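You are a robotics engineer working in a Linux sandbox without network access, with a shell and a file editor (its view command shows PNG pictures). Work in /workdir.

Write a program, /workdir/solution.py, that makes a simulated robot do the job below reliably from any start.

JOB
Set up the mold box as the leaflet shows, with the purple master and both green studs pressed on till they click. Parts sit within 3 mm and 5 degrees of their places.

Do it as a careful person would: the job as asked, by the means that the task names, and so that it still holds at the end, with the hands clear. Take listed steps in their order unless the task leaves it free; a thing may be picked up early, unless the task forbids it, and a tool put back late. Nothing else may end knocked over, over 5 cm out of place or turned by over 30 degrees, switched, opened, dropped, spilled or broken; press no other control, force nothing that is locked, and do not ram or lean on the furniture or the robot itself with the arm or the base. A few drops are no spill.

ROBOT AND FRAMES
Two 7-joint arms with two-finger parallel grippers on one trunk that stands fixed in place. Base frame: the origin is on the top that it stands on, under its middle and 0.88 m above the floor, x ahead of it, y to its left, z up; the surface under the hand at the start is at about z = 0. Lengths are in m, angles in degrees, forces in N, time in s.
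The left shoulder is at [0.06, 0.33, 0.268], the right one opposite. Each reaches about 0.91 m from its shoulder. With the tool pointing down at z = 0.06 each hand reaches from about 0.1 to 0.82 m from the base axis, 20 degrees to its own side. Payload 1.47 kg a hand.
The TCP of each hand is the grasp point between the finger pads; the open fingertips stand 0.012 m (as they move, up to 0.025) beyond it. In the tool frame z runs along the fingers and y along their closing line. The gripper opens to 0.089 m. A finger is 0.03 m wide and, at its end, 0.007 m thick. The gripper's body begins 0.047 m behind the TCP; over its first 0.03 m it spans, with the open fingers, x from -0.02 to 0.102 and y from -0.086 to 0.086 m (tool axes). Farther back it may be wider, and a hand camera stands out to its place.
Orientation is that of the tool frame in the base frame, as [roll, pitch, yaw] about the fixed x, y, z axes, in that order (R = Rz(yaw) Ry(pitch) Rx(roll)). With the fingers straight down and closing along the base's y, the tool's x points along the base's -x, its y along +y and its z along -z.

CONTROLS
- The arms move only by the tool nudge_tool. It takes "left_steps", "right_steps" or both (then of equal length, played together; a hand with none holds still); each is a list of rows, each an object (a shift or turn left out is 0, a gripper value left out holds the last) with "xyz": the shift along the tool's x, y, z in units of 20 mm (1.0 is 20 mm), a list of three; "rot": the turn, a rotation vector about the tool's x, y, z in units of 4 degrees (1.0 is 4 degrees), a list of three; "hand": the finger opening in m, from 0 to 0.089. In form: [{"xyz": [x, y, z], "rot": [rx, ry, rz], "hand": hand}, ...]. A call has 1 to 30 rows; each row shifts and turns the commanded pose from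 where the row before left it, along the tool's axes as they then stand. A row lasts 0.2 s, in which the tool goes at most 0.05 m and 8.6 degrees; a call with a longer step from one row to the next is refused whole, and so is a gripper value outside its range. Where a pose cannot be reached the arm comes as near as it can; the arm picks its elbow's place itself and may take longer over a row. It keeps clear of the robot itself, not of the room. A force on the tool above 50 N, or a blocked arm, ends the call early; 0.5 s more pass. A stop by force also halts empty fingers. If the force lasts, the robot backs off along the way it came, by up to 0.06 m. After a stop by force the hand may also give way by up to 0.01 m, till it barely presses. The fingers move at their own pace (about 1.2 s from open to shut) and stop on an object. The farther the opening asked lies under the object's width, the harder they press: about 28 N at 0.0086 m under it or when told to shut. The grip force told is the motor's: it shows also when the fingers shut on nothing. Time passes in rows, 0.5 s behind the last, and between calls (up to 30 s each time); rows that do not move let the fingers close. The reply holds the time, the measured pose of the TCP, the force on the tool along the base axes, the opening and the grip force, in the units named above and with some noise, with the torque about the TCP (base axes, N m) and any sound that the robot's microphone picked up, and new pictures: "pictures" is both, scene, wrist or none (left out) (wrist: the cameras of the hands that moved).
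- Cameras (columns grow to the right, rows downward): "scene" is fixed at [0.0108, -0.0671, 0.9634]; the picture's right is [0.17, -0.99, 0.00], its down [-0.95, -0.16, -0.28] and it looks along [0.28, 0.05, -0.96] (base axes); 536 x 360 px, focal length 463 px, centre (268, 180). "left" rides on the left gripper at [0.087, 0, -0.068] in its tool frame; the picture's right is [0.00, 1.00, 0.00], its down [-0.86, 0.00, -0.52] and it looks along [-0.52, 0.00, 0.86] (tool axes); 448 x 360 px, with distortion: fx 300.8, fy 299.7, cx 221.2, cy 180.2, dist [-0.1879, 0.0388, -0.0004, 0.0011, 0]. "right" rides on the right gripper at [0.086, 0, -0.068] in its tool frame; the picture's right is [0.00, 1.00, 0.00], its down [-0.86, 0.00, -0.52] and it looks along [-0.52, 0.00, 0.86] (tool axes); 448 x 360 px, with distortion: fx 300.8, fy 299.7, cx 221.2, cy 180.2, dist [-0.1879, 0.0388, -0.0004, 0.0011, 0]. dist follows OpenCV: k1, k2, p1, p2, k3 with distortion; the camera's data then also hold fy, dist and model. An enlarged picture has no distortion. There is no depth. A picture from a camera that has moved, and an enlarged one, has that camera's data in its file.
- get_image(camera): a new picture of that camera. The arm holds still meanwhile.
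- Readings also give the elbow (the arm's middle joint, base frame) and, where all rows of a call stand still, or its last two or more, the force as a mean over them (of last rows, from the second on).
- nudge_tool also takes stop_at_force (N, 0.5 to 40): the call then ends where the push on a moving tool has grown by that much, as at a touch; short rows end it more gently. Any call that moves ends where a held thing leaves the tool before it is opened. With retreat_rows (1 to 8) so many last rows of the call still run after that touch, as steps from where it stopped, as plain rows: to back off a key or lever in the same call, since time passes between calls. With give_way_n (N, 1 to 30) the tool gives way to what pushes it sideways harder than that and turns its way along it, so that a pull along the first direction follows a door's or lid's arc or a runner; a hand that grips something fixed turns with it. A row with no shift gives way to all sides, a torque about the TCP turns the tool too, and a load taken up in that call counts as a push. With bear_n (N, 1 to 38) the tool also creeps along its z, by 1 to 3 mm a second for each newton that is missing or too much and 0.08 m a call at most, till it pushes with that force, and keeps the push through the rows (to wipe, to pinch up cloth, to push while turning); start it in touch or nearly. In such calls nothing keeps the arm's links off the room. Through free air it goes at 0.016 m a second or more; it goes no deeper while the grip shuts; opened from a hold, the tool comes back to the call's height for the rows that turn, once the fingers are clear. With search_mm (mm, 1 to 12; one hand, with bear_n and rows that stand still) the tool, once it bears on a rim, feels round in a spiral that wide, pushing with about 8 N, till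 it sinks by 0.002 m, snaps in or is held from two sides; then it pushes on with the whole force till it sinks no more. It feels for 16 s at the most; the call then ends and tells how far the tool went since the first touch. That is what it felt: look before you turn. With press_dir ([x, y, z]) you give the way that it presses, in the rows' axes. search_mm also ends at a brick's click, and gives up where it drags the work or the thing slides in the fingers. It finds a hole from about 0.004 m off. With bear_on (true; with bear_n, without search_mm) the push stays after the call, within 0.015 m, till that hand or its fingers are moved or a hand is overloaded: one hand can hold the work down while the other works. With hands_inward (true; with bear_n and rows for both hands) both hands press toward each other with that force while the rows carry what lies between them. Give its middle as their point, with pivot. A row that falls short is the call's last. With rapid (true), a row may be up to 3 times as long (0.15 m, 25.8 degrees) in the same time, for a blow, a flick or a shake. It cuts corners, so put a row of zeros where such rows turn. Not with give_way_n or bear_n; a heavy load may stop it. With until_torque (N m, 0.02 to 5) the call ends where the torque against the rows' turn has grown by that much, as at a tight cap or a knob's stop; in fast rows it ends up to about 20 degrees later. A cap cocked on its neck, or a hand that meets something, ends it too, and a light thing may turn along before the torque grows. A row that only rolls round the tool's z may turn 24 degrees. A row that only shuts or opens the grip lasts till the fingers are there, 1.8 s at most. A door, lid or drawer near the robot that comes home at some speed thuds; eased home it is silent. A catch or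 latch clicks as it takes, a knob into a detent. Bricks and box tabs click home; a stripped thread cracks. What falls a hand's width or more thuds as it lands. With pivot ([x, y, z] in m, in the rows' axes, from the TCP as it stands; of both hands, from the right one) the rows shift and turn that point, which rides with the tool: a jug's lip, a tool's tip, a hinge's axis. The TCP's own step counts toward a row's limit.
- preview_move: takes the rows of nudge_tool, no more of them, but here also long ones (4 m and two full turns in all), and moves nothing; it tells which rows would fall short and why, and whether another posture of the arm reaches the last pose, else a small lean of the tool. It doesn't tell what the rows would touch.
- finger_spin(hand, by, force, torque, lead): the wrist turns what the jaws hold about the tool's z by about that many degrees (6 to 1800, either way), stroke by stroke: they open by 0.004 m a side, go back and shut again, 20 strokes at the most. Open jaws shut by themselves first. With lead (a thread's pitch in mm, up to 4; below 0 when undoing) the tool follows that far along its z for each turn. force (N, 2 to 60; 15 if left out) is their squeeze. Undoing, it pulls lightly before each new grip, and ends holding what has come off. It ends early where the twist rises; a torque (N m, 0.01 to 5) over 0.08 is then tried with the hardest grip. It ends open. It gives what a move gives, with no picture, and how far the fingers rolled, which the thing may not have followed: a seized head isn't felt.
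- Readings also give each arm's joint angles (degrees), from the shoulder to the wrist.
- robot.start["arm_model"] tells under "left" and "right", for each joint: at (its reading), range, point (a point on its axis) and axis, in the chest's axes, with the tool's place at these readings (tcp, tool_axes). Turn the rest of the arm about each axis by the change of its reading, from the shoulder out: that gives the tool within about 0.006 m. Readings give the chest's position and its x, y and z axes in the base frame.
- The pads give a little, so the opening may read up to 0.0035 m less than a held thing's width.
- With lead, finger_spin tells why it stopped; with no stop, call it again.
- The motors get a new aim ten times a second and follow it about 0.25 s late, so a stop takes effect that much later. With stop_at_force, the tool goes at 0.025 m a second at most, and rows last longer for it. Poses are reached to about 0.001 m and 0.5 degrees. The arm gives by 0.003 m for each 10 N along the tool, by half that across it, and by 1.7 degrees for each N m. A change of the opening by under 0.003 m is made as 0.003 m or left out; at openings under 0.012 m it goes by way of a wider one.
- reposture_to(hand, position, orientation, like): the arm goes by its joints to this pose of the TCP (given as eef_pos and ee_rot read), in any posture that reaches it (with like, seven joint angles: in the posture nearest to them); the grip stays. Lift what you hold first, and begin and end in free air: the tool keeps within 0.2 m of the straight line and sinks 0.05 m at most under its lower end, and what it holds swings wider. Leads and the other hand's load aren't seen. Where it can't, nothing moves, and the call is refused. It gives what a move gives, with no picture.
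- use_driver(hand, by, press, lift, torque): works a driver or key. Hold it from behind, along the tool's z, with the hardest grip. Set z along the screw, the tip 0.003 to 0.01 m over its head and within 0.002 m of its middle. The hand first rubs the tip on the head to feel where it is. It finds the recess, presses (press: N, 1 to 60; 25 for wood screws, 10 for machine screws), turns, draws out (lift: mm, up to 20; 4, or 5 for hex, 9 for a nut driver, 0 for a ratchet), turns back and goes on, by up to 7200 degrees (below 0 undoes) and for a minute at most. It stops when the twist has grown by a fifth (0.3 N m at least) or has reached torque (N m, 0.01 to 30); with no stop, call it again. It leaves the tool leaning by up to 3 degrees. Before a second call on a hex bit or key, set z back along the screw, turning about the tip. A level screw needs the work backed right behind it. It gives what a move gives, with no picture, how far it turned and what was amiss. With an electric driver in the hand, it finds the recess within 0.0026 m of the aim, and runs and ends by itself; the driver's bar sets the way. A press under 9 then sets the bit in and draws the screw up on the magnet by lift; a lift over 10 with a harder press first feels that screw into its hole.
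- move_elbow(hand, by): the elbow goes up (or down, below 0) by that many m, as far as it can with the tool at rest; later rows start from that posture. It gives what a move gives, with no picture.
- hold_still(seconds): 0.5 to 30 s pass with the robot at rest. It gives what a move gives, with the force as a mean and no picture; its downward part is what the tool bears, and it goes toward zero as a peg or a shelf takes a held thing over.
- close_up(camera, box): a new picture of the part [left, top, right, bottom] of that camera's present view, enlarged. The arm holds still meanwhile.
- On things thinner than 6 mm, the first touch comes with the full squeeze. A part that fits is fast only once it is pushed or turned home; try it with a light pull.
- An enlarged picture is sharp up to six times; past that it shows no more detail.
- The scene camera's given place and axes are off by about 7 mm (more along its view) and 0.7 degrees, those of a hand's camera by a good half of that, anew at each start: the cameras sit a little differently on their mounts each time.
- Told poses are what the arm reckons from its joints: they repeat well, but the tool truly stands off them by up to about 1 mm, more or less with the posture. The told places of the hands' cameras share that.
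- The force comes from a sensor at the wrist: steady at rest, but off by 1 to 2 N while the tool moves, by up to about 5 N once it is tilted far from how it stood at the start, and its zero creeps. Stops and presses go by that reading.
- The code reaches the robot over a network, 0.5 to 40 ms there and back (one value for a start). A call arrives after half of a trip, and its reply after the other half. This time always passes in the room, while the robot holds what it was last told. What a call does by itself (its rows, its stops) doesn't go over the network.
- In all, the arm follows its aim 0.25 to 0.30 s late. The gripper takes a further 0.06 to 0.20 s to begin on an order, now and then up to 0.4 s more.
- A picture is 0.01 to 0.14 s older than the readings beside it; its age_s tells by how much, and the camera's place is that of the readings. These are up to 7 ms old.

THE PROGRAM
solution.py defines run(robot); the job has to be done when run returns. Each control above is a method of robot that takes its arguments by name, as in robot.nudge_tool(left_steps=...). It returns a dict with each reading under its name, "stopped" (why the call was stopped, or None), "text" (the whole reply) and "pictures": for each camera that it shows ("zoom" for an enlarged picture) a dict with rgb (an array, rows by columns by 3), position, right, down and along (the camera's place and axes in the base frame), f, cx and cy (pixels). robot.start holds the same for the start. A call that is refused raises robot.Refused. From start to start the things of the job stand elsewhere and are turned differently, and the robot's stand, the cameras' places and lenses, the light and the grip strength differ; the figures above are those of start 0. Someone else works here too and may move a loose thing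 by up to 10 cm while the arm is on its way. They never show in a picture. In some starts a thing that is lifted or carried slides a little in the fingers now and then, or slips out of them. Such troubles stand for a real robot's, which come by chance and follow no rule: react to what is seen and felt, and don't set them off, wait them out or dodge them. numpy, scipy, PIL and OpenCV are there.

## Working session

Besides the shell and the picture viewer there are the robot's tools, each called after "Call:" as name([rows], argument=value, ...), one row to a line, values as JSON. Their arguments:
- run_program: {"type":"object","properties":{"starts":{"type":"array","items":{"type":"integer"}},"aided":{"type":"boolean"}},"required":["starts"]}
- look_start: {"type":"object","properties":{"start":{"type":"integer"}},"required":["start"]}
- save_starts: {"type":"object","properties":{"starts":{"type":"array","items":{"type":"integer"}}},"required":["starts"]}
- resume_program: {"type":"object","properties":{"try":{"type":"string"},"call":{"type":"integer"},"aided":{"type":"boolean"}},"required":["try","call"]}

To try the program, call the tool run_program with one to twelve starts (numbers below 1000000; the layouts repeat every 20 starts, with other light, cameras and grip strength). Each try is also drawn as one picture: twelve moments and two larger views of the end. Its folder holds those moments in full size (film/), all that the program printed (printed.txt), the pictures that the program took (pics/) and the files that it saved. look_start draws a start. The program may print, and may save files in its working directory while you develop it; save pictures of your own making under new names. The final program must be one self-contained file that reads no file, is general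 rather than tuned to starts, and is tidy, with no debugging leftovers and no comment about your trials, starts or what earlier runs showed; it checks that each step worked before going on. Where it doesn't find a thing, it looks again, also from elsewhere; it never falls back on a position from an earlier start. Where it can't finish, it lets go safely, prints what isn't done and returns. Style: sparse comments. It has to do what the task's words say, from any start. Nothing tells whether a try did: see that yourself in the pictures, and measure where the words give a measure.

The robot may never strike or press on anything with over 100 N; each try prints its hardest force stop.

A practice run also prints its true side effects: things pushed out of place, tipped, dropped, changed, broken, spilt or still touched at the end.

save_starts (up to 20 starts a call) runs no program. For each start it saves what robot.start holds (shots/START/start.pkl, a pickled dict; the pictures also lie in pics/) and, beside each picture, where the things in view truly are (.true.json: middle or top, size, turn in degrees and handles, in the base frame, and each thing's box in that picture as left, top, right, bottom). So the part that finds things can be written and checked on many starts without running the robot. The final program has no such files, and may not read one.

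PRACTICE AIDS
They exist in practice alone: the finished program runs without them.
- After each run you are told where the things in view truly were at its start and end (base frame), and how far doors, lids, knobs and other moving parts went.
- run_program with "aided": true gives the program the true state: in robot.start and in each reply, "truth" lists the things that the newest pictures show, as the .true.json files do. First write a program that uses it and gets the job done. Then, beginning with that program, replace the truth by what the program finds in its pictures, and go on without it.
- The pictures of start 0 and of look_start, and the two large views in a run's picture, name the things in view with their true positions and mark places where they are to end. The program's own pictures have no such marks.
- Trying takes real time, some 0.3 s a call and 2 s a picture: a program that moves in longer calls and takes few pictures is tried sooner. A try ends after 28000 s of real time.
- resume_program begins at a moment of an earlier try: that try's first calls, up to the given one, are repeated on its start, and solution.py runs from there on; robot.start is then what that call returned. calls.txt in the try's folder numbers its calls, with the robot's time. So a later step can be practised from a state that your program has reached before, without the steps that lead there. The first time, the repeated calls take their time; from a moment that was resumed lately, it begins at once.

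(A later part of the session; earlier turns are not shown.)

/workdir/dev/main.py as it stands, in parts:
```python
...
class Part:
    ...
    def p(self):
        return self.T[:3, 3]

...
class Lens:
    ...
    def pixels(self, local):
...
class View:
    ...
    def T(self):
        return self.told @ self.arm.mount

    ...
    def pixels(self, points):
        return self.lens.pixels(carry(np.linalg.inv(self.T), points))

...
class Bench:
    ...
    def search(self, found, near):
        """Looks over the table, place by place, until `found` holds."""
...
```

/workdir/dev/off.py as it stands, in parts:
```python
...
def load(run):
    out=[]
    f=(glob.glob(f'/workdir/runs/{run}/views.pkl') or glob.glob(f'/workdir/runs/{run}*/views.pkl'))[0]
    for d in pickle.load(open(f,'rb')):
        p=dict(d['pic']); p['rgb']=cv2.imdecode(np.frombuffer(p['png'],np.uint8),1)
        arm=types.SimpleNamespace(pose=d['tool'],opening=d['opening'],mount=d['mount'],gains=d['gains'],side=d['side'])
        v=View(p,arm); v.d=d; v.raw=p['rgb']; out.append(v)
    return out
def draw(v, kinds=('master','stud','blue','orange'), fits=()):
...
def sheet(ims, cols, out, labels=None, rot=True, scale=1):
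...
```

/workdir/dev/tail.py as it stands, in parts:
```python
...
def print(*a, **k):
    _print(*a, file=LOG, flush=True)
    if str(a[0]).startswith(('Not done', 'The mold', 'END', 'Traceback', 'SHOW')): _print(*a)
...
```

Call:
run_program(starts=[40,41,53,55], aided=true)

```text
start 40: the program ran to its end; ended at 514 s after 365 calls; force stops 0; side effects: none; picture: runs/024_start40/film.png
truly, at the start (base frame, m): grooved base middle [0.288, 0.028, 0.022], turned -92.0 degrees; blue wall middle [0.261, 0.284, 0.036], turned -2.0 degrees; orange wall middle [0.281, -0.166, 0.036], turned -2.0 degrees; blue wall middle [0.259, 0.224, 0.036], turned -2.0 degrees; orange wall middle [0.279, -0.226, 0.036], turned -2.0 degrees; paperweight master middle [0.179, -0.002, 0.023], turned -149.0 degrees; locating stud middle [0.21, 0.152, 0.016], turned 177.0 degrees; locating stud middle [0.341, -0.079, 0.016], turned -3.0 degrees; paint shaker rubber cup middle [0.453, 0.23, 0.082], slid to -0.0 (shut 0.0, open 0.004); paint shaker plug middle [0.673, 0.15, 0.24], turned -90.0 degrees; paint shaker middle [0.453, 0.23, 0.035], turned -90.0 degrees; paint shaker cord middle [0.627, 0.167, 0.062]; mold box leaflet middle [0.495, -0.06, 0.133], turned -90.0 degrees; resin stirrer head middle [0.396, 0.45, 0.299], slid to 0.0 (shut 0.0, open 0.11); resin stirrer paddle middle [0.348, 0.45, 0.184], turned to 0.0 degrees (shut 0.0, open 360.0); mold making board middle [0.273, 0.029, 0.01], turned -92.0 degrees
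truly, at the end (base frame, m): grooved base middle [0.288, 0.028, 0.022], turned -92.0 degrees; blue wall middle [0.329, 0.028, 0.048], turned -92.0 degrees; orange wall middle [0.288, -0.011, 0.048], turned -2.0 degrees; blue wall middle [0.249, 0.03, 0.048], turned -92.0 degrees; orange wall middle [0.289, 0.069, 0.048], turned -2.0 degrees; paperweight master middle [0.288, 0.028, 0.041], turned -149.0 degrees; locating stud middle [0.313, 0.002, 0.036], turned 92.0 degrees; locating stud middle [0.264, 0.055, 0.036], turned -129.0 degrees; ink bottle middle [0.568, -0.35, 0.578], turned -110.0 degrees; ink bottle middle [0.569, -0.304, 0.578], turned -58.0 degrees; ink bottle middle [0.565, -0.397, 0.578], turned -108.0 degrees; ink bottle middle [0.567, -0.252, 0.578], turned -100.0 degrees; ink bottle middle [0.567, -0.445, 0.578], turned -112.0 degrees; ink bottle middle [0.566, -0.493, 0.578], turned -91.0 degrees; resin stirrer head middle [0.396, 0.45, 0.299], slid to 0.0 (shut 0.0, open 0.11)
truly, parts that move: paint shaker rubber cup slides from 0 (shut) to 4 (open) mm: -0 at the start, -0 to -0 on the way, -0 at the end; resin stirrer head slides from 0 (shut) to 110 (open) mm: 0 at the start, 0 to 0 on the way, 0 at the end; resin stirrer paddle turns from 0 (shut) to 360 (open) degrees: 0 at the start, 0 to 0 on the way, 0 at the end; resin stirrer power switch turns from 0 (shut) to 40 (open) degrees: -0 at the start, -0 to -0 on the way, -0 at the end; ultraviolet lamp tray slides from 0 (shut) to 130 (open) mm: 0 at the start, 0 to 0 on the way, 0 at the end; ultraviolet lamp start button slides from 0 (shut) to 3 (open) mm: -0 at the start, -0 to -0 on the way, -0 at the end; resin bench first stack first drawer slides from 0 (shut) to 380 (open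) mm: 0 at the start, 0 to 0 on the way, 0 at the end
SHOW drop blue [0.27  0.195 0.138] #210
SHOW drop orange [ 0.293 -0.122  0.139] #289
The mold box is set up.
END calls 365 views 69 cpu 17

start 41: the program ran to its end; ended at 1860 s after 1132 calls; force stops 0; side effects: none; picture: runs/024_start41/film.png
truly, at the start (base frame, m): grooved base middle [0.275, 0.113, 0.022], turned -92.0 degrees; blue wall middle [0.247, 0.369, 0.036], turned -2.0 degrees; orange wall middle [0.268, -0.082, 0.036], turned -2.0 degrees; blue wall middle [0.246, 0.309, 0.036], turned -2.0 degrees; orange wall middle [0.267, -0.142, 0.036], turned -2.0 degrees; paperweight master middle [0.192, -0.037, 0.023], turned -143.0 degrees; locating stud middle [0.176, 0.275, 0.016], turned 134.0 degrees; mold box leaflet middle [0.491, 0.039, 0.133], turned -91.0 degrees; resin stirrer head middle [0.397, 0.55, 0.299], slid to 0.0 (shut 0.0, open 0.11); paint shaker rubber cup middle [0.453, 0.33, 0.082], slid to -0.0 (shut 0.0, open 0.004); paint shaker plug middle [0.673, 0.25, 0.24], turned -90.0 degrees; paint shaker middle [0.453, 0.33, 0.035], turned -90.0 degrees; resin stirrer plug middle [0.673, 0.45, 0.24], turned -90.0 degrees; ultraviolet lamp middle [0.418, -0.32, 0.048], turned -90.0 degrees; mold making board middle [0.26, 0.114, 0.01], turned -92.0 degrees; paint shaker cord middle [0.627, 0.267, 0.062]
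truly, at the end (base frame, m): grooved base middle [0.275, 0.113, 0.022], turned -92.0 degrees; blue wall middle [0.313, 0.113, 0.048], turned -91.0 degrees; orange wall middle [0.274, 0.073, 0.075], turned 1.0 degrees; blue wall middle [0.235, 0.116, 0.048], turned 89.0 degrees; orange wall middle [0.267, -0.142, 0.036], turned -2.0 degrees; paperweight master middle [0.275, 0.113, 0.041], turned -128.0 degrees; locating stud middle [0.3, 0.087, 0.036], turned -76.0 degrees; locating stud middle [0.25, 0.139, 0.036], turned -106.0 degrees; ink bottle middle [0.565, -0.297, 0.578], turned -108.0 degrees; ink bottle middle [0.567, -0.345, 0.578], turned -112.0 degrees; ink bottle middle [0.566, -0.393, 0.578], turned -91.0 degrees; ink bottle middle [0.568, -0.25, 0.578], turned -110.0 degrees; ink bottle middle [0.569, -0.204, 0.578], turned -58.0 degrees; ink bottle middle [0.567, -0.152, 0.578], turned -100.0 degrees
truly, parts that move: resin stirrer head slides from 0 (shut) to 110 (open) mm: 0 at the start, 0 to 0 on the way, 0 at the end; paint shaker rubber cup slides from 0 (shut) to 4 (open) mm: -0 at the start, -0 to -0 on the way, -0 at the end; resin stirrer power switch turns from 0 (shut) to 40 (open) degrees: -0 at the start, -0 to -0 on the way, -0 at the end; ultraviolet lamp start button slides from 0 (shut) to 3 (open) mm: -0 at the start, -0 to -0 on the way, -0 at the end; ultraviolet lamp tray slides from 0 (shut) to 130 (open) mm: 0 at the start, 0 to 0 on the way, 0 at the end; resin bench first stack first drawer slides from 0 (shut) to 380 (open) mm: 0 at the start, 0 to 0 on the way, 0 at the end; resin stirrer paddle turns from 0 (shut) to 360 (open) degrees: 0 at the start, 0 to 0 on the way, 0 at the end; resin bench first stack second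 drawer slides from 0 (shut) to 380 (open) mm: 0 at the start, 0 to 0 on the way, 0 at the end
SHOW drop blue [0.221 0.206 0.156] #217
SHOW drop orange [0.274 0.073 0.131] #309
Not done, as too many setbacks. Not in place: blue wall, orange wall, orange wall.
END calls 1132 views 262 cpu 82

start 53: the program ran to its end; ended at 586 s after 415 calls; force stops 0; side effects: none; picture: runs/024_start53/film.png
truly, at the start (base frame, m): grooved base middle [0.178, 0.125, 0.022], turned 11.0 degrees; blue wall middle [0.231, 0.32, 0.036], turned 3.0 degrees; orange wall middle [0.287, -0.128, 0.036], turned 3.0 degrees; blue wall middle [0.234, 0.26, 0.036], turned 3.0 degrees; orange wall middle [0.29, -0.188, 0.036], turned 3.0 degrees; paperweight master middle [0.199, 0.006, 0.023], turned -37.0 degrees; locating stud middle [0.305, 0.172, 0.016], turned -117.0 degrees; locating stud middle [0.176, -0.135, 0.016], turned 108.0 degrees; paint shaker rubber cup middle [0.453, 0.28, 0.082], slid to -0.0 (shut 0.0, open 0.004); paint shaker plug middle [0.673, 0.2, 0.24], turned -90.0 degrees; paint shaker middle [0.453, 0.28, 0.035], turned -90.0 degrees; mold box leaflet middle [0.519, -0.02, 0.133], turned -87.0 degrees; resin stirrer paddle middle [0.348, 0.5, 0.184], turned to 0.0 degrees (shut 0.0, open 360.0); paint shaker cord middle [0.627, 0.217, 0.062]; resin stirrer power switch middle [0.399, 0.448, 0.035], turned to -0.0 degrees (shut 0.0, open 40.0); ultraviolet lamp middle [0.418, -0.37, 0.048], turned -90.0 degrees
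truly, at the end (base frame, m): grooved base middle [0.212, 0.126, 0.022], turned 14.0 degrees; blue wall middle [0.222, 0.087, 0.048], turned 14.0 degrees; orange wall middle [0.174, 0.117, 0.048], turned 104.0 degrees; blue wall middle [0.203, 0.165, 0.048], turned 14.0 degrees; orange wall middle [0.251, 0.136, 0.048], turned 104.0 degrees; paperweight master middle [0.212, 0.126, 0.041], turned -8.0 degrees; locating stud middle [0.231, 0.157, 0.036], turned -68.0 degrees; locating stud middle [0.194, 0.095, 0.036], turned -55.0 degrees; ink bottle middle [0.565, -0.347, 0.578], turned -108.0 degrees; ink bottle middle [0.568, -0.3, 0.578], turned -110.0 degrees; ink bottle middle [0.567, -0.395, 0.578], turned -112.0 degrees; ink bottle middle [0.569, -0.253, 0.578], turned -58.0 degrees; ink bottle middle [0.567, -0.443, 0.578], turned -91.0 degrees; ink bottle middle [0.567, -0.202, 0.578], turned -100.0 degrees
truly, parts that move: paint shaker rubber cup slides from 0 (shut) to 4 (open) mm: -0 at the start, -0 to -0 on the way, -0 at the end; resin stirrer paddle turns from 0 (shut) to 360 (open) degrees: 0 at the start, 0 to 0 on the way, 0 at the end; resin stirrer power switch turns from 0 (shut) to 40 (open) degrees: -0 at the start, -0 to -0 on the way, -0 at the end; ultraviolet lamp start button slides from 0 (shut) to 3 (open) mm: -0 at the start, -0 to -0 on the way, -0 at the end; ultraviolet lamp tray slides from 0 (shut) to 130 (open) mm: 0 at the start, 0 to 0 on the way, 0 at the end; resin bench first stack first drawer slides from 0 (shut) to 380 (open) mm: 0 at the start, 0 to 0 on the way, 0 at the end
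SHOW drop blue [0.204 0.166 0.131] #234
SHOW drop orange [ 0.277 -0.071  0.133] #338
The mold box is set up.
END calls 415 views 74 cpu 18

start 55: the program ran to its end; ended at 762 s after 508 calls; force stops 0; side effects: none; picture: runs/024_start55/film.png
truly, at the start (base frame, m): grooved base middle [0.238, -0.059, 0.022], turned 91.0 degrees; blue wall middle [0.26, 0.305, 0.036], turned -1.0 degrees; orange wall middle [0.285, -0.146, 0.036], turned -1.0 degrees; blue wall middle [0.259, 0.245, 0.036], turned -1.0 degrees; orange wall middle [0.284, -0.206, 0.036], turned -1.0 degrees; paperweight master middle [0.179, 0.075, 0.023], turned -129.0 degrees; locating stud middle [0.356, -0.071, 0.016], turned 30.0 degrees; locating stud middle [0.328, 0.201, 0.016], turned -4.0 degrees; ultraviolet lamp start button middle [0.368, -0.435, 0.1], slid to -0.0 (shut 0.0, open 0.003); ultraviolet lamp middle [0.418, -0.37, 0.048], turned -90.0 degrees; ultraviolet lamp plug middle [0.673, -0.47, 0.24], turned -90.0 degrees; ultraviolet lamp tray middle [0.375, -0.37, 0.019], slid to 0.0 (shut 0.0, open 0.13); mold box leaflet middle [0.52, -0.013, 0.133], turned -88.0 degrees; ultraviolet lamp cord middle [0.626, -0.447, 0.061]; paint shaker plug middle [0.673, 0.2, 0.24], turned -90.0 degrees; felt wiping block middle [0.523, -0.57, 0.017], turned -90.0 degrees
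truly, at the end (base frame, m): grooved base middle [0.239, -0.059, 0.022], turned 91.0 degrees; blue wall middle [0.279, -0.058, 0.048], turned -90.0 degrees; orange wall middle [0.239, -0.099, 0.048], turned 1.0 degrees; blue wall middle [0.199, -0.059, 0.048], turned -89.0 degrees; orange wall middle [0.262, -0.08, 0.078], turned -4.0 degrees; paperweight master middle [0.239, -0.059, 0.041], turned -160.0 degrees; locating stud middle [0.213, -0.034, 0.036], turned 44.0 degrees; ink bottle middle [0.565, -0.347, 0.578], turned -108.0 degrees; ink bottle middle [0.568, -0.3, 0.578], turned -110.0 degrees; ink bottle middle [0.567, -0.395, 0.578], turned -112.0 degrees; ink bottle middle [0.569, -0.253, 0.578], turned -58.0 degrees; ink bottle middle [0.567, -0.443, 0.578], turned -91.0 degrees; ink bottle middle [0.567, -0.202, 0.578], turned -100.0 degrees
truly, parts that move: ultraviolet lamp start button slides from 0 (shut) to 3 (open) mm: -0 at the start, -0 to -0 on the way, -0 at the end; ultraviolet lamp tray slides from 0 (shut) to 130 (open) mm: 0 at the start, 0 to 0 on the way, 0 at the end; paint shaker rubber cup slides from 0 (shut) to 4 (open) mm: -0 at the start, -0 to -0 on the way, -0 at the end; resin stirrer power switch turns from 0 (shut) to 40 (open) degrees: -0 at the start, -0 to -0 on the way, -0 at the end; resin stirrer paddle turns from 0 (shut) to 360 (open) degrees: 0 at the start, 0 to 0 on the way, 0 at the end
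SHOW drop blue [ 0.211 -0.011  0.15 ] #224
SHOW drop orange [ 0.265 -0.067  0.137] #365
Not done, as no loose orange wall was found. Not in place: orange wall, orange wall.
END calls 508 views 114 cpu 33
```

```bash
cd /workdir/runs; for r in 40 53; do echo == $r; sed -n '/SHOW drop/,$p' 024_start$r/log.txt | grep -E "SHOW|Setback|inspect|picked|handed|let go|seated False|leant" | cut -c1-150; done; echo == 41;  sed -n '/SHOW drop orange/,$p' 024_start41/log.txt | grep -v "stopped in" | cut -c1-160 | head -40
```

```text
== 40
SHOW drop blue [0.27  0.195 0.138] #210
Setback: the blue wall slipped out of the fingers
  picked #227 left head -19 w 0.0061 in_hand [ 0.0002 -0.      0.028 ] q [ 21. -38.  10. 161.   8.  57.   6.]
  let go #237 [0.2489 0.0291 0.076 ] part [0.2489 0.0289 0.048 ] head -92 q [ 32.  -6.  26. 152.   5.  34. -37.]
  picked #259 right head -2 w 0.0061 in_hand [ 0.0002 -0.      0.0284] q [ 59.  40.  19.  73. -13.  69.  80.]
  let go #270 [0.3287 0.0278 0.0764] part [0.3287 0.0276 0.048 ] head -92 q [ 48.  10.   5. 133.  -1.  38. 146.]
  picked #288 right head 178 w 0.0061 in_hand [-0.0001  0.      0.0281] q [  49.  -36.  -13.  160.   -9.   56. -135.]
SHOW drop orange [ 0.293 -0.122  0.139] #289
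Setback: the orange wall slipped out of the fingers
  picked #311 right head 171 w 0.0061 in_hand [ 0.0003 -0.      0.0278] q [  53.  -20.  -13.  149.   -6.   51. -127.]
  let go #325 [ 0.2876 -0.0112  0.0761] part [ 0.2872 -0.0111  0.0483] head 178 q [  59.    1.   -4.  144.    0.   35. -124.]
  picked #343 right head 179 w 0.0061 in_hand [-0.0002  0.      0.0285] q [  55.  -50.  -29.  164.  -24.   64. -132.]
  let go #356 [0.2893 0.0691 0.0761] part [0.2895 0.0691 0.0476] head 178 q [  76.   12.  -16.  130.    6.   38. -122.]
== 53
SHOW drop blue [0.204 0.166 0.131] #234
Setback: the blue wall slipped out of the fingers
  inspect 0.91 left blue [0.2065 0.1596 0.0473] tilt 14 az 14 | err [ 1.5  0.6 -0.7] true [0.205, 0.159, 0.048] yaw 14 tilt 14
  picked #257 left head -166 w 0.006 in_hand [ 0.0003 -0.      0.0372] q [  33.  -36.   21.  156.    7.   71. -120.]
  let go #261 [0.268  0.0049 0.0731] part [0.2674 0.0048 0.0359] head 180 q [  34.    0.   24.  146.    0.   34. -123.]
  picked #274 left head -0 w 0.006 in_hand [ 0.0001 -0.      0.0281] q [ 32. -12.  25. 141.   7.  50.  52.]
  let go #285 [0.2036 0.1644 0.0759] part [0.2036 0.1645 0.0478] head 14 q [ 33. -40.  22. 176.  21.  43.  50.]
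  picked #307 right head 2 w 0.006 in_hand [ 0.     -0.      0.0285] q [ 51.  54.  46.  60. -37.  79.  88.]
  let go #318 [0.222  0.0877 0.086 ] part [0.2219 0.0877 0.0575] head 14 q [ 35.  10.  34. 132.  -9.  40.  61.]
  picked #337 right head 2 w 0.006 in_hand [ 0.0001 -0.      0.0276] q [  8. -34.  33. 155.  21.  56.  22.]
SHOW drop orange [ 0.277 -0.071  0.133] #338
Setback: the orange wall slipped out of the fingers
  picked #360 right head 29 w 0.006 in_hand [ 0.0005 -0.      0.028 ] q [ 27. -23.  22. 150.  11.  52.  12.]
  let go #373 [0.1733 0.1165 0.0759] part [0.1732 0.117  0.0479] head 104 q [ 26.  19.  50. 129. -22.  41. -12.]
  picked #394 left head -177 w 0.006 in_hand [0.0009 0.     0.0276] q [ 50.  21.  26. 106. -33.  55. -84.]
  let go #407 [0.2534 0.1279 0.081 ] part [0.2514 0.1355 0.0546] head -76 q [ 41.  -8.  10. 151.  -7.  54. -20.]
== 41
SHOW drop orange [0.274 0.073 0.131] #309
Setback: the orange wall slipped out of the fingers
  refine 0.05 n30 blue [0.3106 0.1123 0.0483] tilt 0 az -92 | err [-2.4 -0.7  0.3] true [0.313, 0.113, 0.048] yaw -91 tilt 6
  seated False drift -0.8 [3] blue [0.3154 0.1122 0.0483] tilt 0 az -92 | err [ 2.4 -0.8  0.3] true [0.313, 0.113, 0.048] yaw -91 tilt 6
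  refine 0.31 n48 blue [0.2353 0.1143 0.0483] tilt 0 az -92 | err [ 0.3 -1.7  0.3] true [0.235, 0.116, 0.048] yaw 89 tilt 0
  seated True drift -0.7 [3] blue [0.2354 0.1143 0.0483] tilt 0 az -92 | err [ 0.4 -1.7  0.3] true [0.235, 0.116, 0.048] yaw 89 tilt 0
  refine 0.30 n48 blue [0.3115 0.1115 0.0481] tilt 0 az -90 | err [-1.5 -1.5  0.1] true [0.313, 0.113, 0.048] yaw -91 tilt 6
  seated False drift -0.1 [3] blue [0.3156 0.1113 0.0481] tilt 0 az -92 | err [ 2.6 -1.7  0.1] true [0.313, 0.113, 0.048] yaw -91 tilt 6
A blue wall does not sit right.
  refine 3.02 n48 blue [0.3202 0.1127 0.0481] tilt 0 az -82 | err [ 7.2 -0.3  0.1] true [0.313, 0.113, 0.048] yaw -91 tilt 6
Setback: that was no blue wall
  refine 0.34 n48 blue [0.2355 0.1136 0.0479] tilt 0 az -92 | err [ 0.5 -2.4 -0.1] true [0.235, 0.116, 0.048] yaw 89 tilt 0
  seated True drift -0.4 [3] blue [0.2352 0.1137 0.0479] tilt 0 az -92 | err [ 0.2 -2.3 -0.1] true [0.235, 0.116, 0.048] yaw 89 tilt 0
  refine 2.68 n48 blue [0.3095 0.1169 0.036 ] tilt 0 az -86 | err [ -3.5   3.9 -12. ] true [0.313, 0.113, 0.048] yaw -91 tilt 6
Setback: that was no blue wall
  refine 0.26 n48 blue [0.2355 0.114  0.0481] tilt 0 az -92 | err [ 0.5 -2.   0.1] true [0.235, 0.116, 0.048] yaw 89 tilt 0
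  seated True drift -0.9 [3] blue [0.2353 0.114  0.0481] tilt 0 az -92 | err [ 0.3 -2.   0.1] true [0.235, 0.116, 0.048] yaw 89 tilt 0
  refine 2.66 n48 blue [0.3093 0.1174 0.036 ] tilt 0 az -87 | err [ -3.7   4.4 -12. ] true [0.313, 0.113, 0.048] yaw -91 tilt 6
Setback: that was no blue wall
  refine 0.31 n48 blue [0.2356 0.114  0.0482] tilt 0 az -91 | err [ 0.6 -2.   0.2] true [0.235, 0.116, 0.048] yaw 89 tilt 0
  seated True drift -0.7 [3] blue [0.2355 0.114  0.0482] tilt 0 az -92 | err [ 0.5 -2.   0.2] true [0.235, 0.116, 0.048] yaw 89 tilt 0
  refine 2.56 n48 blue [0.3091 0.1172 0.036 ] tilt 0 az -87 | err [ -3.9   4.2 -12. ] true [0.313, 0.113, 0.048] yaw -91 tilt 6
Setback: that was no blue wall
  refine 0.30 n48 blue [0.2357 0.1139 0.0482] tilt 0 az -92 | err [ 0.7 -2.1  0.2] true [0.235, 0.116, 0.048] yaw 89 tilt 0
  seated True drift -0.5 [3] blue [0.2355 0.1139 0.0482] tilt 0 az -92 | err [ 0.5 -2.1  0.2] true [0.235, 0.116, 0.048] yaw 89 tilt 0
  refine 2.60 n48 blue [0.3114 0.1174 0.036 ] tilt 0 az 95 | err [ -1.6   4.4 -12. ] true [0.313, 0.113, 0.048] yaw -91 tilt 6
Setback: that was no blue wall
  refine 0.36 n48 blue [0.2355 0.1136 0.0482] tilt 0 az -92 | err [ 0.5 -2.4  0.2] true [0.235, 0.116, 0.048] yaw 89 tilt 0
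  seated True drift -0.5 [3] blue [0.2353 0.1136 0.0482] tilt 0 az -92 | err [ 0.3 -2.4  0.2] true [0.235, 0.116, 0.048] yaw 89 tilt 0
  refine 2.57 n48 blue [0.3107 0.1173 0.036 ] tilt 0 az 95 | err [ -2.3   4.3 -12. ] true [0.313, 0.113, 0.048] yaw -91 tilt 6
Setback: that was no blue wall
  refine 0.38 n48 blue [0.2354 0.1139 0.0481] tilt 0 az -92 | err [ 0.4 -2.1  0.1] true [0.235, 0.116, 0.048] yaw 89 tilt 0
  seated True drift -0.6 [3] blue [0.2354 0.1139 0.0481] tilt 0 az -92 | err [ 0.4 -2.1  0.1] true [0.235, 0.116, 0.048] yaw 89 tilt 0
  refine 2.67 n48 blue [0.3094 0.1172 0.036 ] tilt 0 az 93 | err [ -3.6   4.2 -12. ] true [0.313, 0.113, 0.048] yaw -91 tilt 6
Setback: that was no blue wall
Not done, as too many setbacks. Not in place: blue wall, orange wall, orange wall.
END calls 1132 views 262 cpu 82
```

```bash
cd /workdir/runs; echo == 55;  sed -n '/SHOW drop/,$p' 024_start55/log.txt | grep -v "stopped in\|touch\|HELD\|base True\|refine" | cut -c1-160 | head -50; cd ../dev; cat > t5.py <<'EOF'
from off import *
ims=[];lab=[]
for run,lo in (('024_start41',311),('024_start55',367)):
    vs=[v for v in load(run) if v.d['call']>=lo][:6]
    for v in vs: ims.append(draw(v,('orange','blue'),[(k,T) for k,T,s in v.d['parts'] if k=='orange' and np.abs(v.pixels(T[:3,3])).max()<600])); lab.append('%d %s'%(v.d['call'],v.d['tag'][-2]))
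sheet(ims,4,'/workdir/v/a.png',lab,scale=0.8)
EOF
python3 t5.py
```

```text
== 55
SHOW drop blue [ 0.211 -0.011  0.15 ] #224
Setback: the blue wall slipped out of the fingers
  inspect 0.92 right blue [ 0.1353 -0.0143  0.0064] tilt 90 az 73 | err [ 0.3  0.7 -1.6] true [0.135, -0.015, 0.008] yaw -107 tilt 96
  picked #248 right head -107 w 0.0545 in_hand [-0.0425  0.      0.0186] q [ 104.  -34.  -29.  161.  -20.   51. -160.]
  handed over #257 left 0.006
  let go #263 [0.2705 0.07   0.0654] part [0.2569 0.07   0.0361] head 0 q [ 16.  -2.  31. 149.  15.  43.  35.]
STEP #265 advance ['blue'] t=414 cpu=17
  picked #276 left head -180 w 0.006 in_hand [-0.0001 -0.      0.028 ] q [  36.  -24.   16.  151.    8.   52. -134.]
  let go #286 [ 0.1994 -0.0601  0.0759] part [ 0.1994 -0.06    0.0479] head -89 q [ 42.   5.  28. 140.  -4.  36. -16.]
STEP #287 advance ['blue'] t=445 cpu=17
  seated True drift 1.6 [4] blue [ 0.1994 -0.0615  0.0479] tilt 0 az -89 | err [ 0.4 -0.5 -0.1] true [0.199, -0.061, 0.048] yaw -89 tilt 0
  picked #308 right head -1 w 0.006 in_hand [ 0.0004 -0.      0.0278] q [ 61.  45.  19.  65. -14.  72.  80.]
  let go #319 [ 0.2792 -0.0571  0.0762] part [ 0.2792 -0.0575  0.0484] head -89 q [ 46.  -6.   5. 153.   1.  34. 140.]
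STEP #320 advance ['orange'] t=493 cpu=18
  seated True drift -1.8 [3] blue [ 0.2785 -0.0557  0.0475] tilt 0 az -89 | err [-0.5  1.3 -0.5] true [0.279, -0.057, 0.048] yaw -89 tilt 0
  seated True drift 1.1 [3] blue [ 0.1985 -0.06    0.0475] tilt 0 az -89 | err [-0.5  1.  -0.5] true [0.199, -0.061, 0.048] yaw -89 tilt 0
  picked #336 right head -0 w 0.006 in_hand [-0.0002 -0.      0.0286] q [ 50. -32. -10. 157.  -7.  54.  45.]
  let go #348 [ 0.2388 -0.0982  0.0766] part [ 0.2386 -0.0983  0.048 ] head 1 q [ 54. -18.  -2. 164.  -1.  34.  52.]
STEP #349 advance ['orange'] t=530 cpu=19
  seated True drift 0.0 [2] orange [ 0.2392 -0.0983  0.047 ] tilt 0 az -179 | err [ 0.2  0.7 -1. ] true [0.239, -0.099, 0.048] yaw 1 tilt 0
  picked #364 right head 179 w 0.006 in_hand [-0.0001  0.      0.0283] q [  39.  -41.  -10.  163.   -8.   58. -144.]
SHOW drop orange [ 0.265 -0.067  0.137] #365
Setback: the orange wall slipped out of the fingers
  seated False drift 0.0 [2] orange [ 0.2393 -0.0986  0.0476] tilt 0 az -179 | err [ 0.3  0.4 -0.4] true [0.239, -0.099, 0.048] yaw 1 tilt 0
  seated False drift 0.0 [2] orange [ 0.2394 -0.0983  0.0476] tilt 0 az -179 | err [ 0.4  0.7 -0.4] true [0.239, -0.099, 0.048] yaw 1 tilt 0
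A orange wall does not sit right.
  seated True drift -0.4 [2] blue [ 0.2789 -0.0574  0.0477] tilt 0 az -89 | err [-0.1  0.6 -0.3] true [0.279, -0.058, 0.048] yaw -90 tilt 0
  seated True drift -0.4 [2] blue [ 0.1989 -0.0587  0.0477] tilt 0 az -89 | err [-0.1  0.3 -0.3] true [0.199, -0.059, 0.048] yaw -89 tilt 0
Setback: that was no orange wall
  seated True drift -0.4 [2] blue [ 0.2789 -0.0573  0.0474] tilt 0 az -89 | err [-0.1  0.7 -0.6] true [0.279, -0.058, 0.048] yaw -90 tilt 0
  seated True drift -0.2 [2] blue [ 0.1989 -0.0587  0.0474] tilt 0 az -89 | err [-0.1  0.3 -0.6] true [0.199, -0.059, 0.048] yaw -89 tilt 0
Not done, as no loose orange wall was found. Not in place: orange wall, orange wall.
END calls 508 views 114 cpu 33
```

View /workdir/v/a.png

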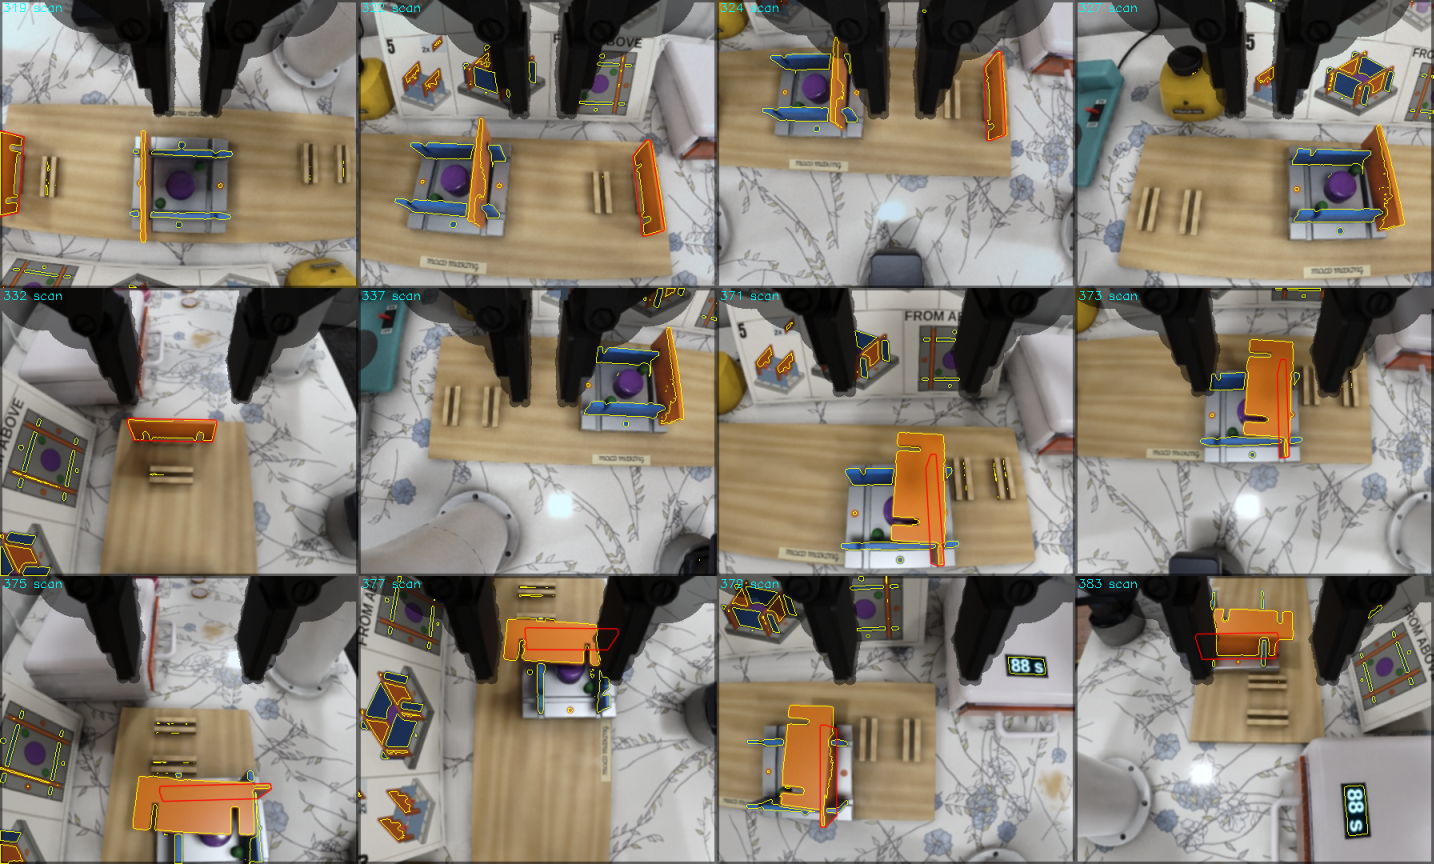

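```bash
cd /workdir/runs; python3 - <<'EOF'
import glob,re
for f in sorted(glob.glob('0*/log.txt')):
    if f.startswith('024'): continue
    L=open(f).read().split('\n'); d=f.split('/')[0]
    try: M={int(l.split()[0]):l for l in open(d+'/moves.txt')}
    except: M={}
    for i,l in enumerate(L):
        if 'slipped' in l and 'Setback' in l:
            prev=[x for x in L[max(0,i-6):i] if re.search(r'picked|base True|touch|refine|left the tool',x)]
            m=[re.search(r'#(\d+)',x) for x in L[max(0,i-2):i]]; m=[int(x.group(1)) for x in m if x]
            print(d,l[13:25],'|',' ; '.join(p.strip()[:14] for p in prev[-3:]),'|',M.get(m[-1],'')[:55] if m else '')
        if 'HELD' in l and 'true-exp' in l:
            v=[float(x) for x in re.search(r'\[(.*?)\]',l).group(1).split()]
            if max(map(abs,v))>2.6: print('    slide',d,l.strip()[:70])
EOF
```

```text
    slide 016_start7 HELD blue true-exp(tool) [-2.5  0.   4.6] tilt 0 exp 0 w 0.0061 gf 27.
017_start2 orange wall  | refine 0.44 n4 ; refine 0.18 n4 ; #275 nudge_too | 275 nudge_tool right [0.2984, -0.2622, 0.1461] [-180.0,
017_start2 orange wall  | refine 0.38 n4 ; refine 0.25 n4 ; #286 nudge_too | 286 nudge_tool right [0.2989, -0.2625, 0.1277] [-179.9,
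017_start2 orange wall  | refine 0.65 n4 ; refine 0.12 n4 ; #300 nudge_too | 300 nudge_tool right [0.3027, -0.2618, 0.1185] [180.0, 
    slide 017_start2 HELD orange true-exp(tool) [-2.9 -0.1 12. ] tilt 21 exp 24 w 0.006 gf 
    slide 017_start2 HELD orange true-exp(tool) [-3.4  0.3 11.5] tilt 3 exp 0 w 0.006 gf 27
017_start7 stud slipped | #121 touch 20  ; refine 0.05 n4 ; picked #134 ri | 134 nudge_tool right [0.1581, 0.1974, 0.12] [179.9, 0.2
017_start9 blue wall sl | refine 0.05 n4 ; refine 0.31 n4 | 
    slide 019_start4 HELD stud true-exp(tool) [-1.3 -3.1 -0.7] tilt 0 exp 0 w 0.014 gf 27.2
    slide 019_start4 HELD orange true-exp(tool) [-1.4 -9.3 19.4] tilt 21 exp 0 w 0.0062 gf 
019_start4 orange wall  | refine 0.57 n4 ; refine 0.28 n4 ; picked #328 ri | 
    slide 019_start7 HELD orange true-exp(tool) [-0.9  0.6  3.6] tilt 2 exp 0 w 0.0061 gf 2
    slide 019_start9 HELD blue true-exp(tool) [1.4 0.2 5. ] tilt 1 exp 0 w 0.0059 gf 27.4
019_start9 blue wall sl | refine 0.21 n4 ; refine 0.10 n4 ; refine 0.04 n4 | 
020_start14 blue wall sl | refine 0.06 n4 ; refine 0.43 n4 ; #259 nudge_too | 259 nudge_tool left [0.261, 0.3546, 0.1593] [179.9, -0.
020_start14 blue wall sl | picked #279 le ; base True [0.2 ; #286 nudge_too | 286 nudge_tool left [0.3445, 0.0988, 0.1198] [179.9, 0.
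020_start14 orange wall  | refine 0.98 n4 ; refine 1.75 n4 ; #358 nudge_too | 358 nudge_tool right [0.2916, -0.0949, 0.1532] [-180.0,
    slide 020_start3 HELD blue true-exp(tool) [-1.1  1.4 18.8] tilt 2 exp 0 w 0.006 gf 27.6
020_start3 orange wall  | refine 0.88 n4 ; refine 0.71 n4 ; #354 nudge_too | 354 nudge_tool right [0.2759, -0.1487, 0.1257] [179.9, 
023_start25 stud slipped | refine 0.58 n3 ; picked #160 ri ; #162 reposture | 162 reposture_to right [0.3087, 0.2451, 0.1234] [179.8,
023_start25 blue wall sl | refine 0.24 n4 ; refine 1.35 n4 ; #212 nudge_too | 212 nudge_tool right [0.2542, 0.305, 0.1607] [179.9, 0.
    slide 023_start25 HELD blue true-exp(tool) [-0.6  1.  18. ] tilt 1 exp 0 w 0.0059 gf 26.
    slide 023_start25 HELD blue true-exp(tool) [-1.4  0.2  3.3] tilt 1 exp 0 w 0.0059 gf 26.
    slide 023_start36 HELD blue true-exp(tool) [ 0.5 -0.8  6.1] tilt 0 exp 0 w 0.006 gf 27.4
```

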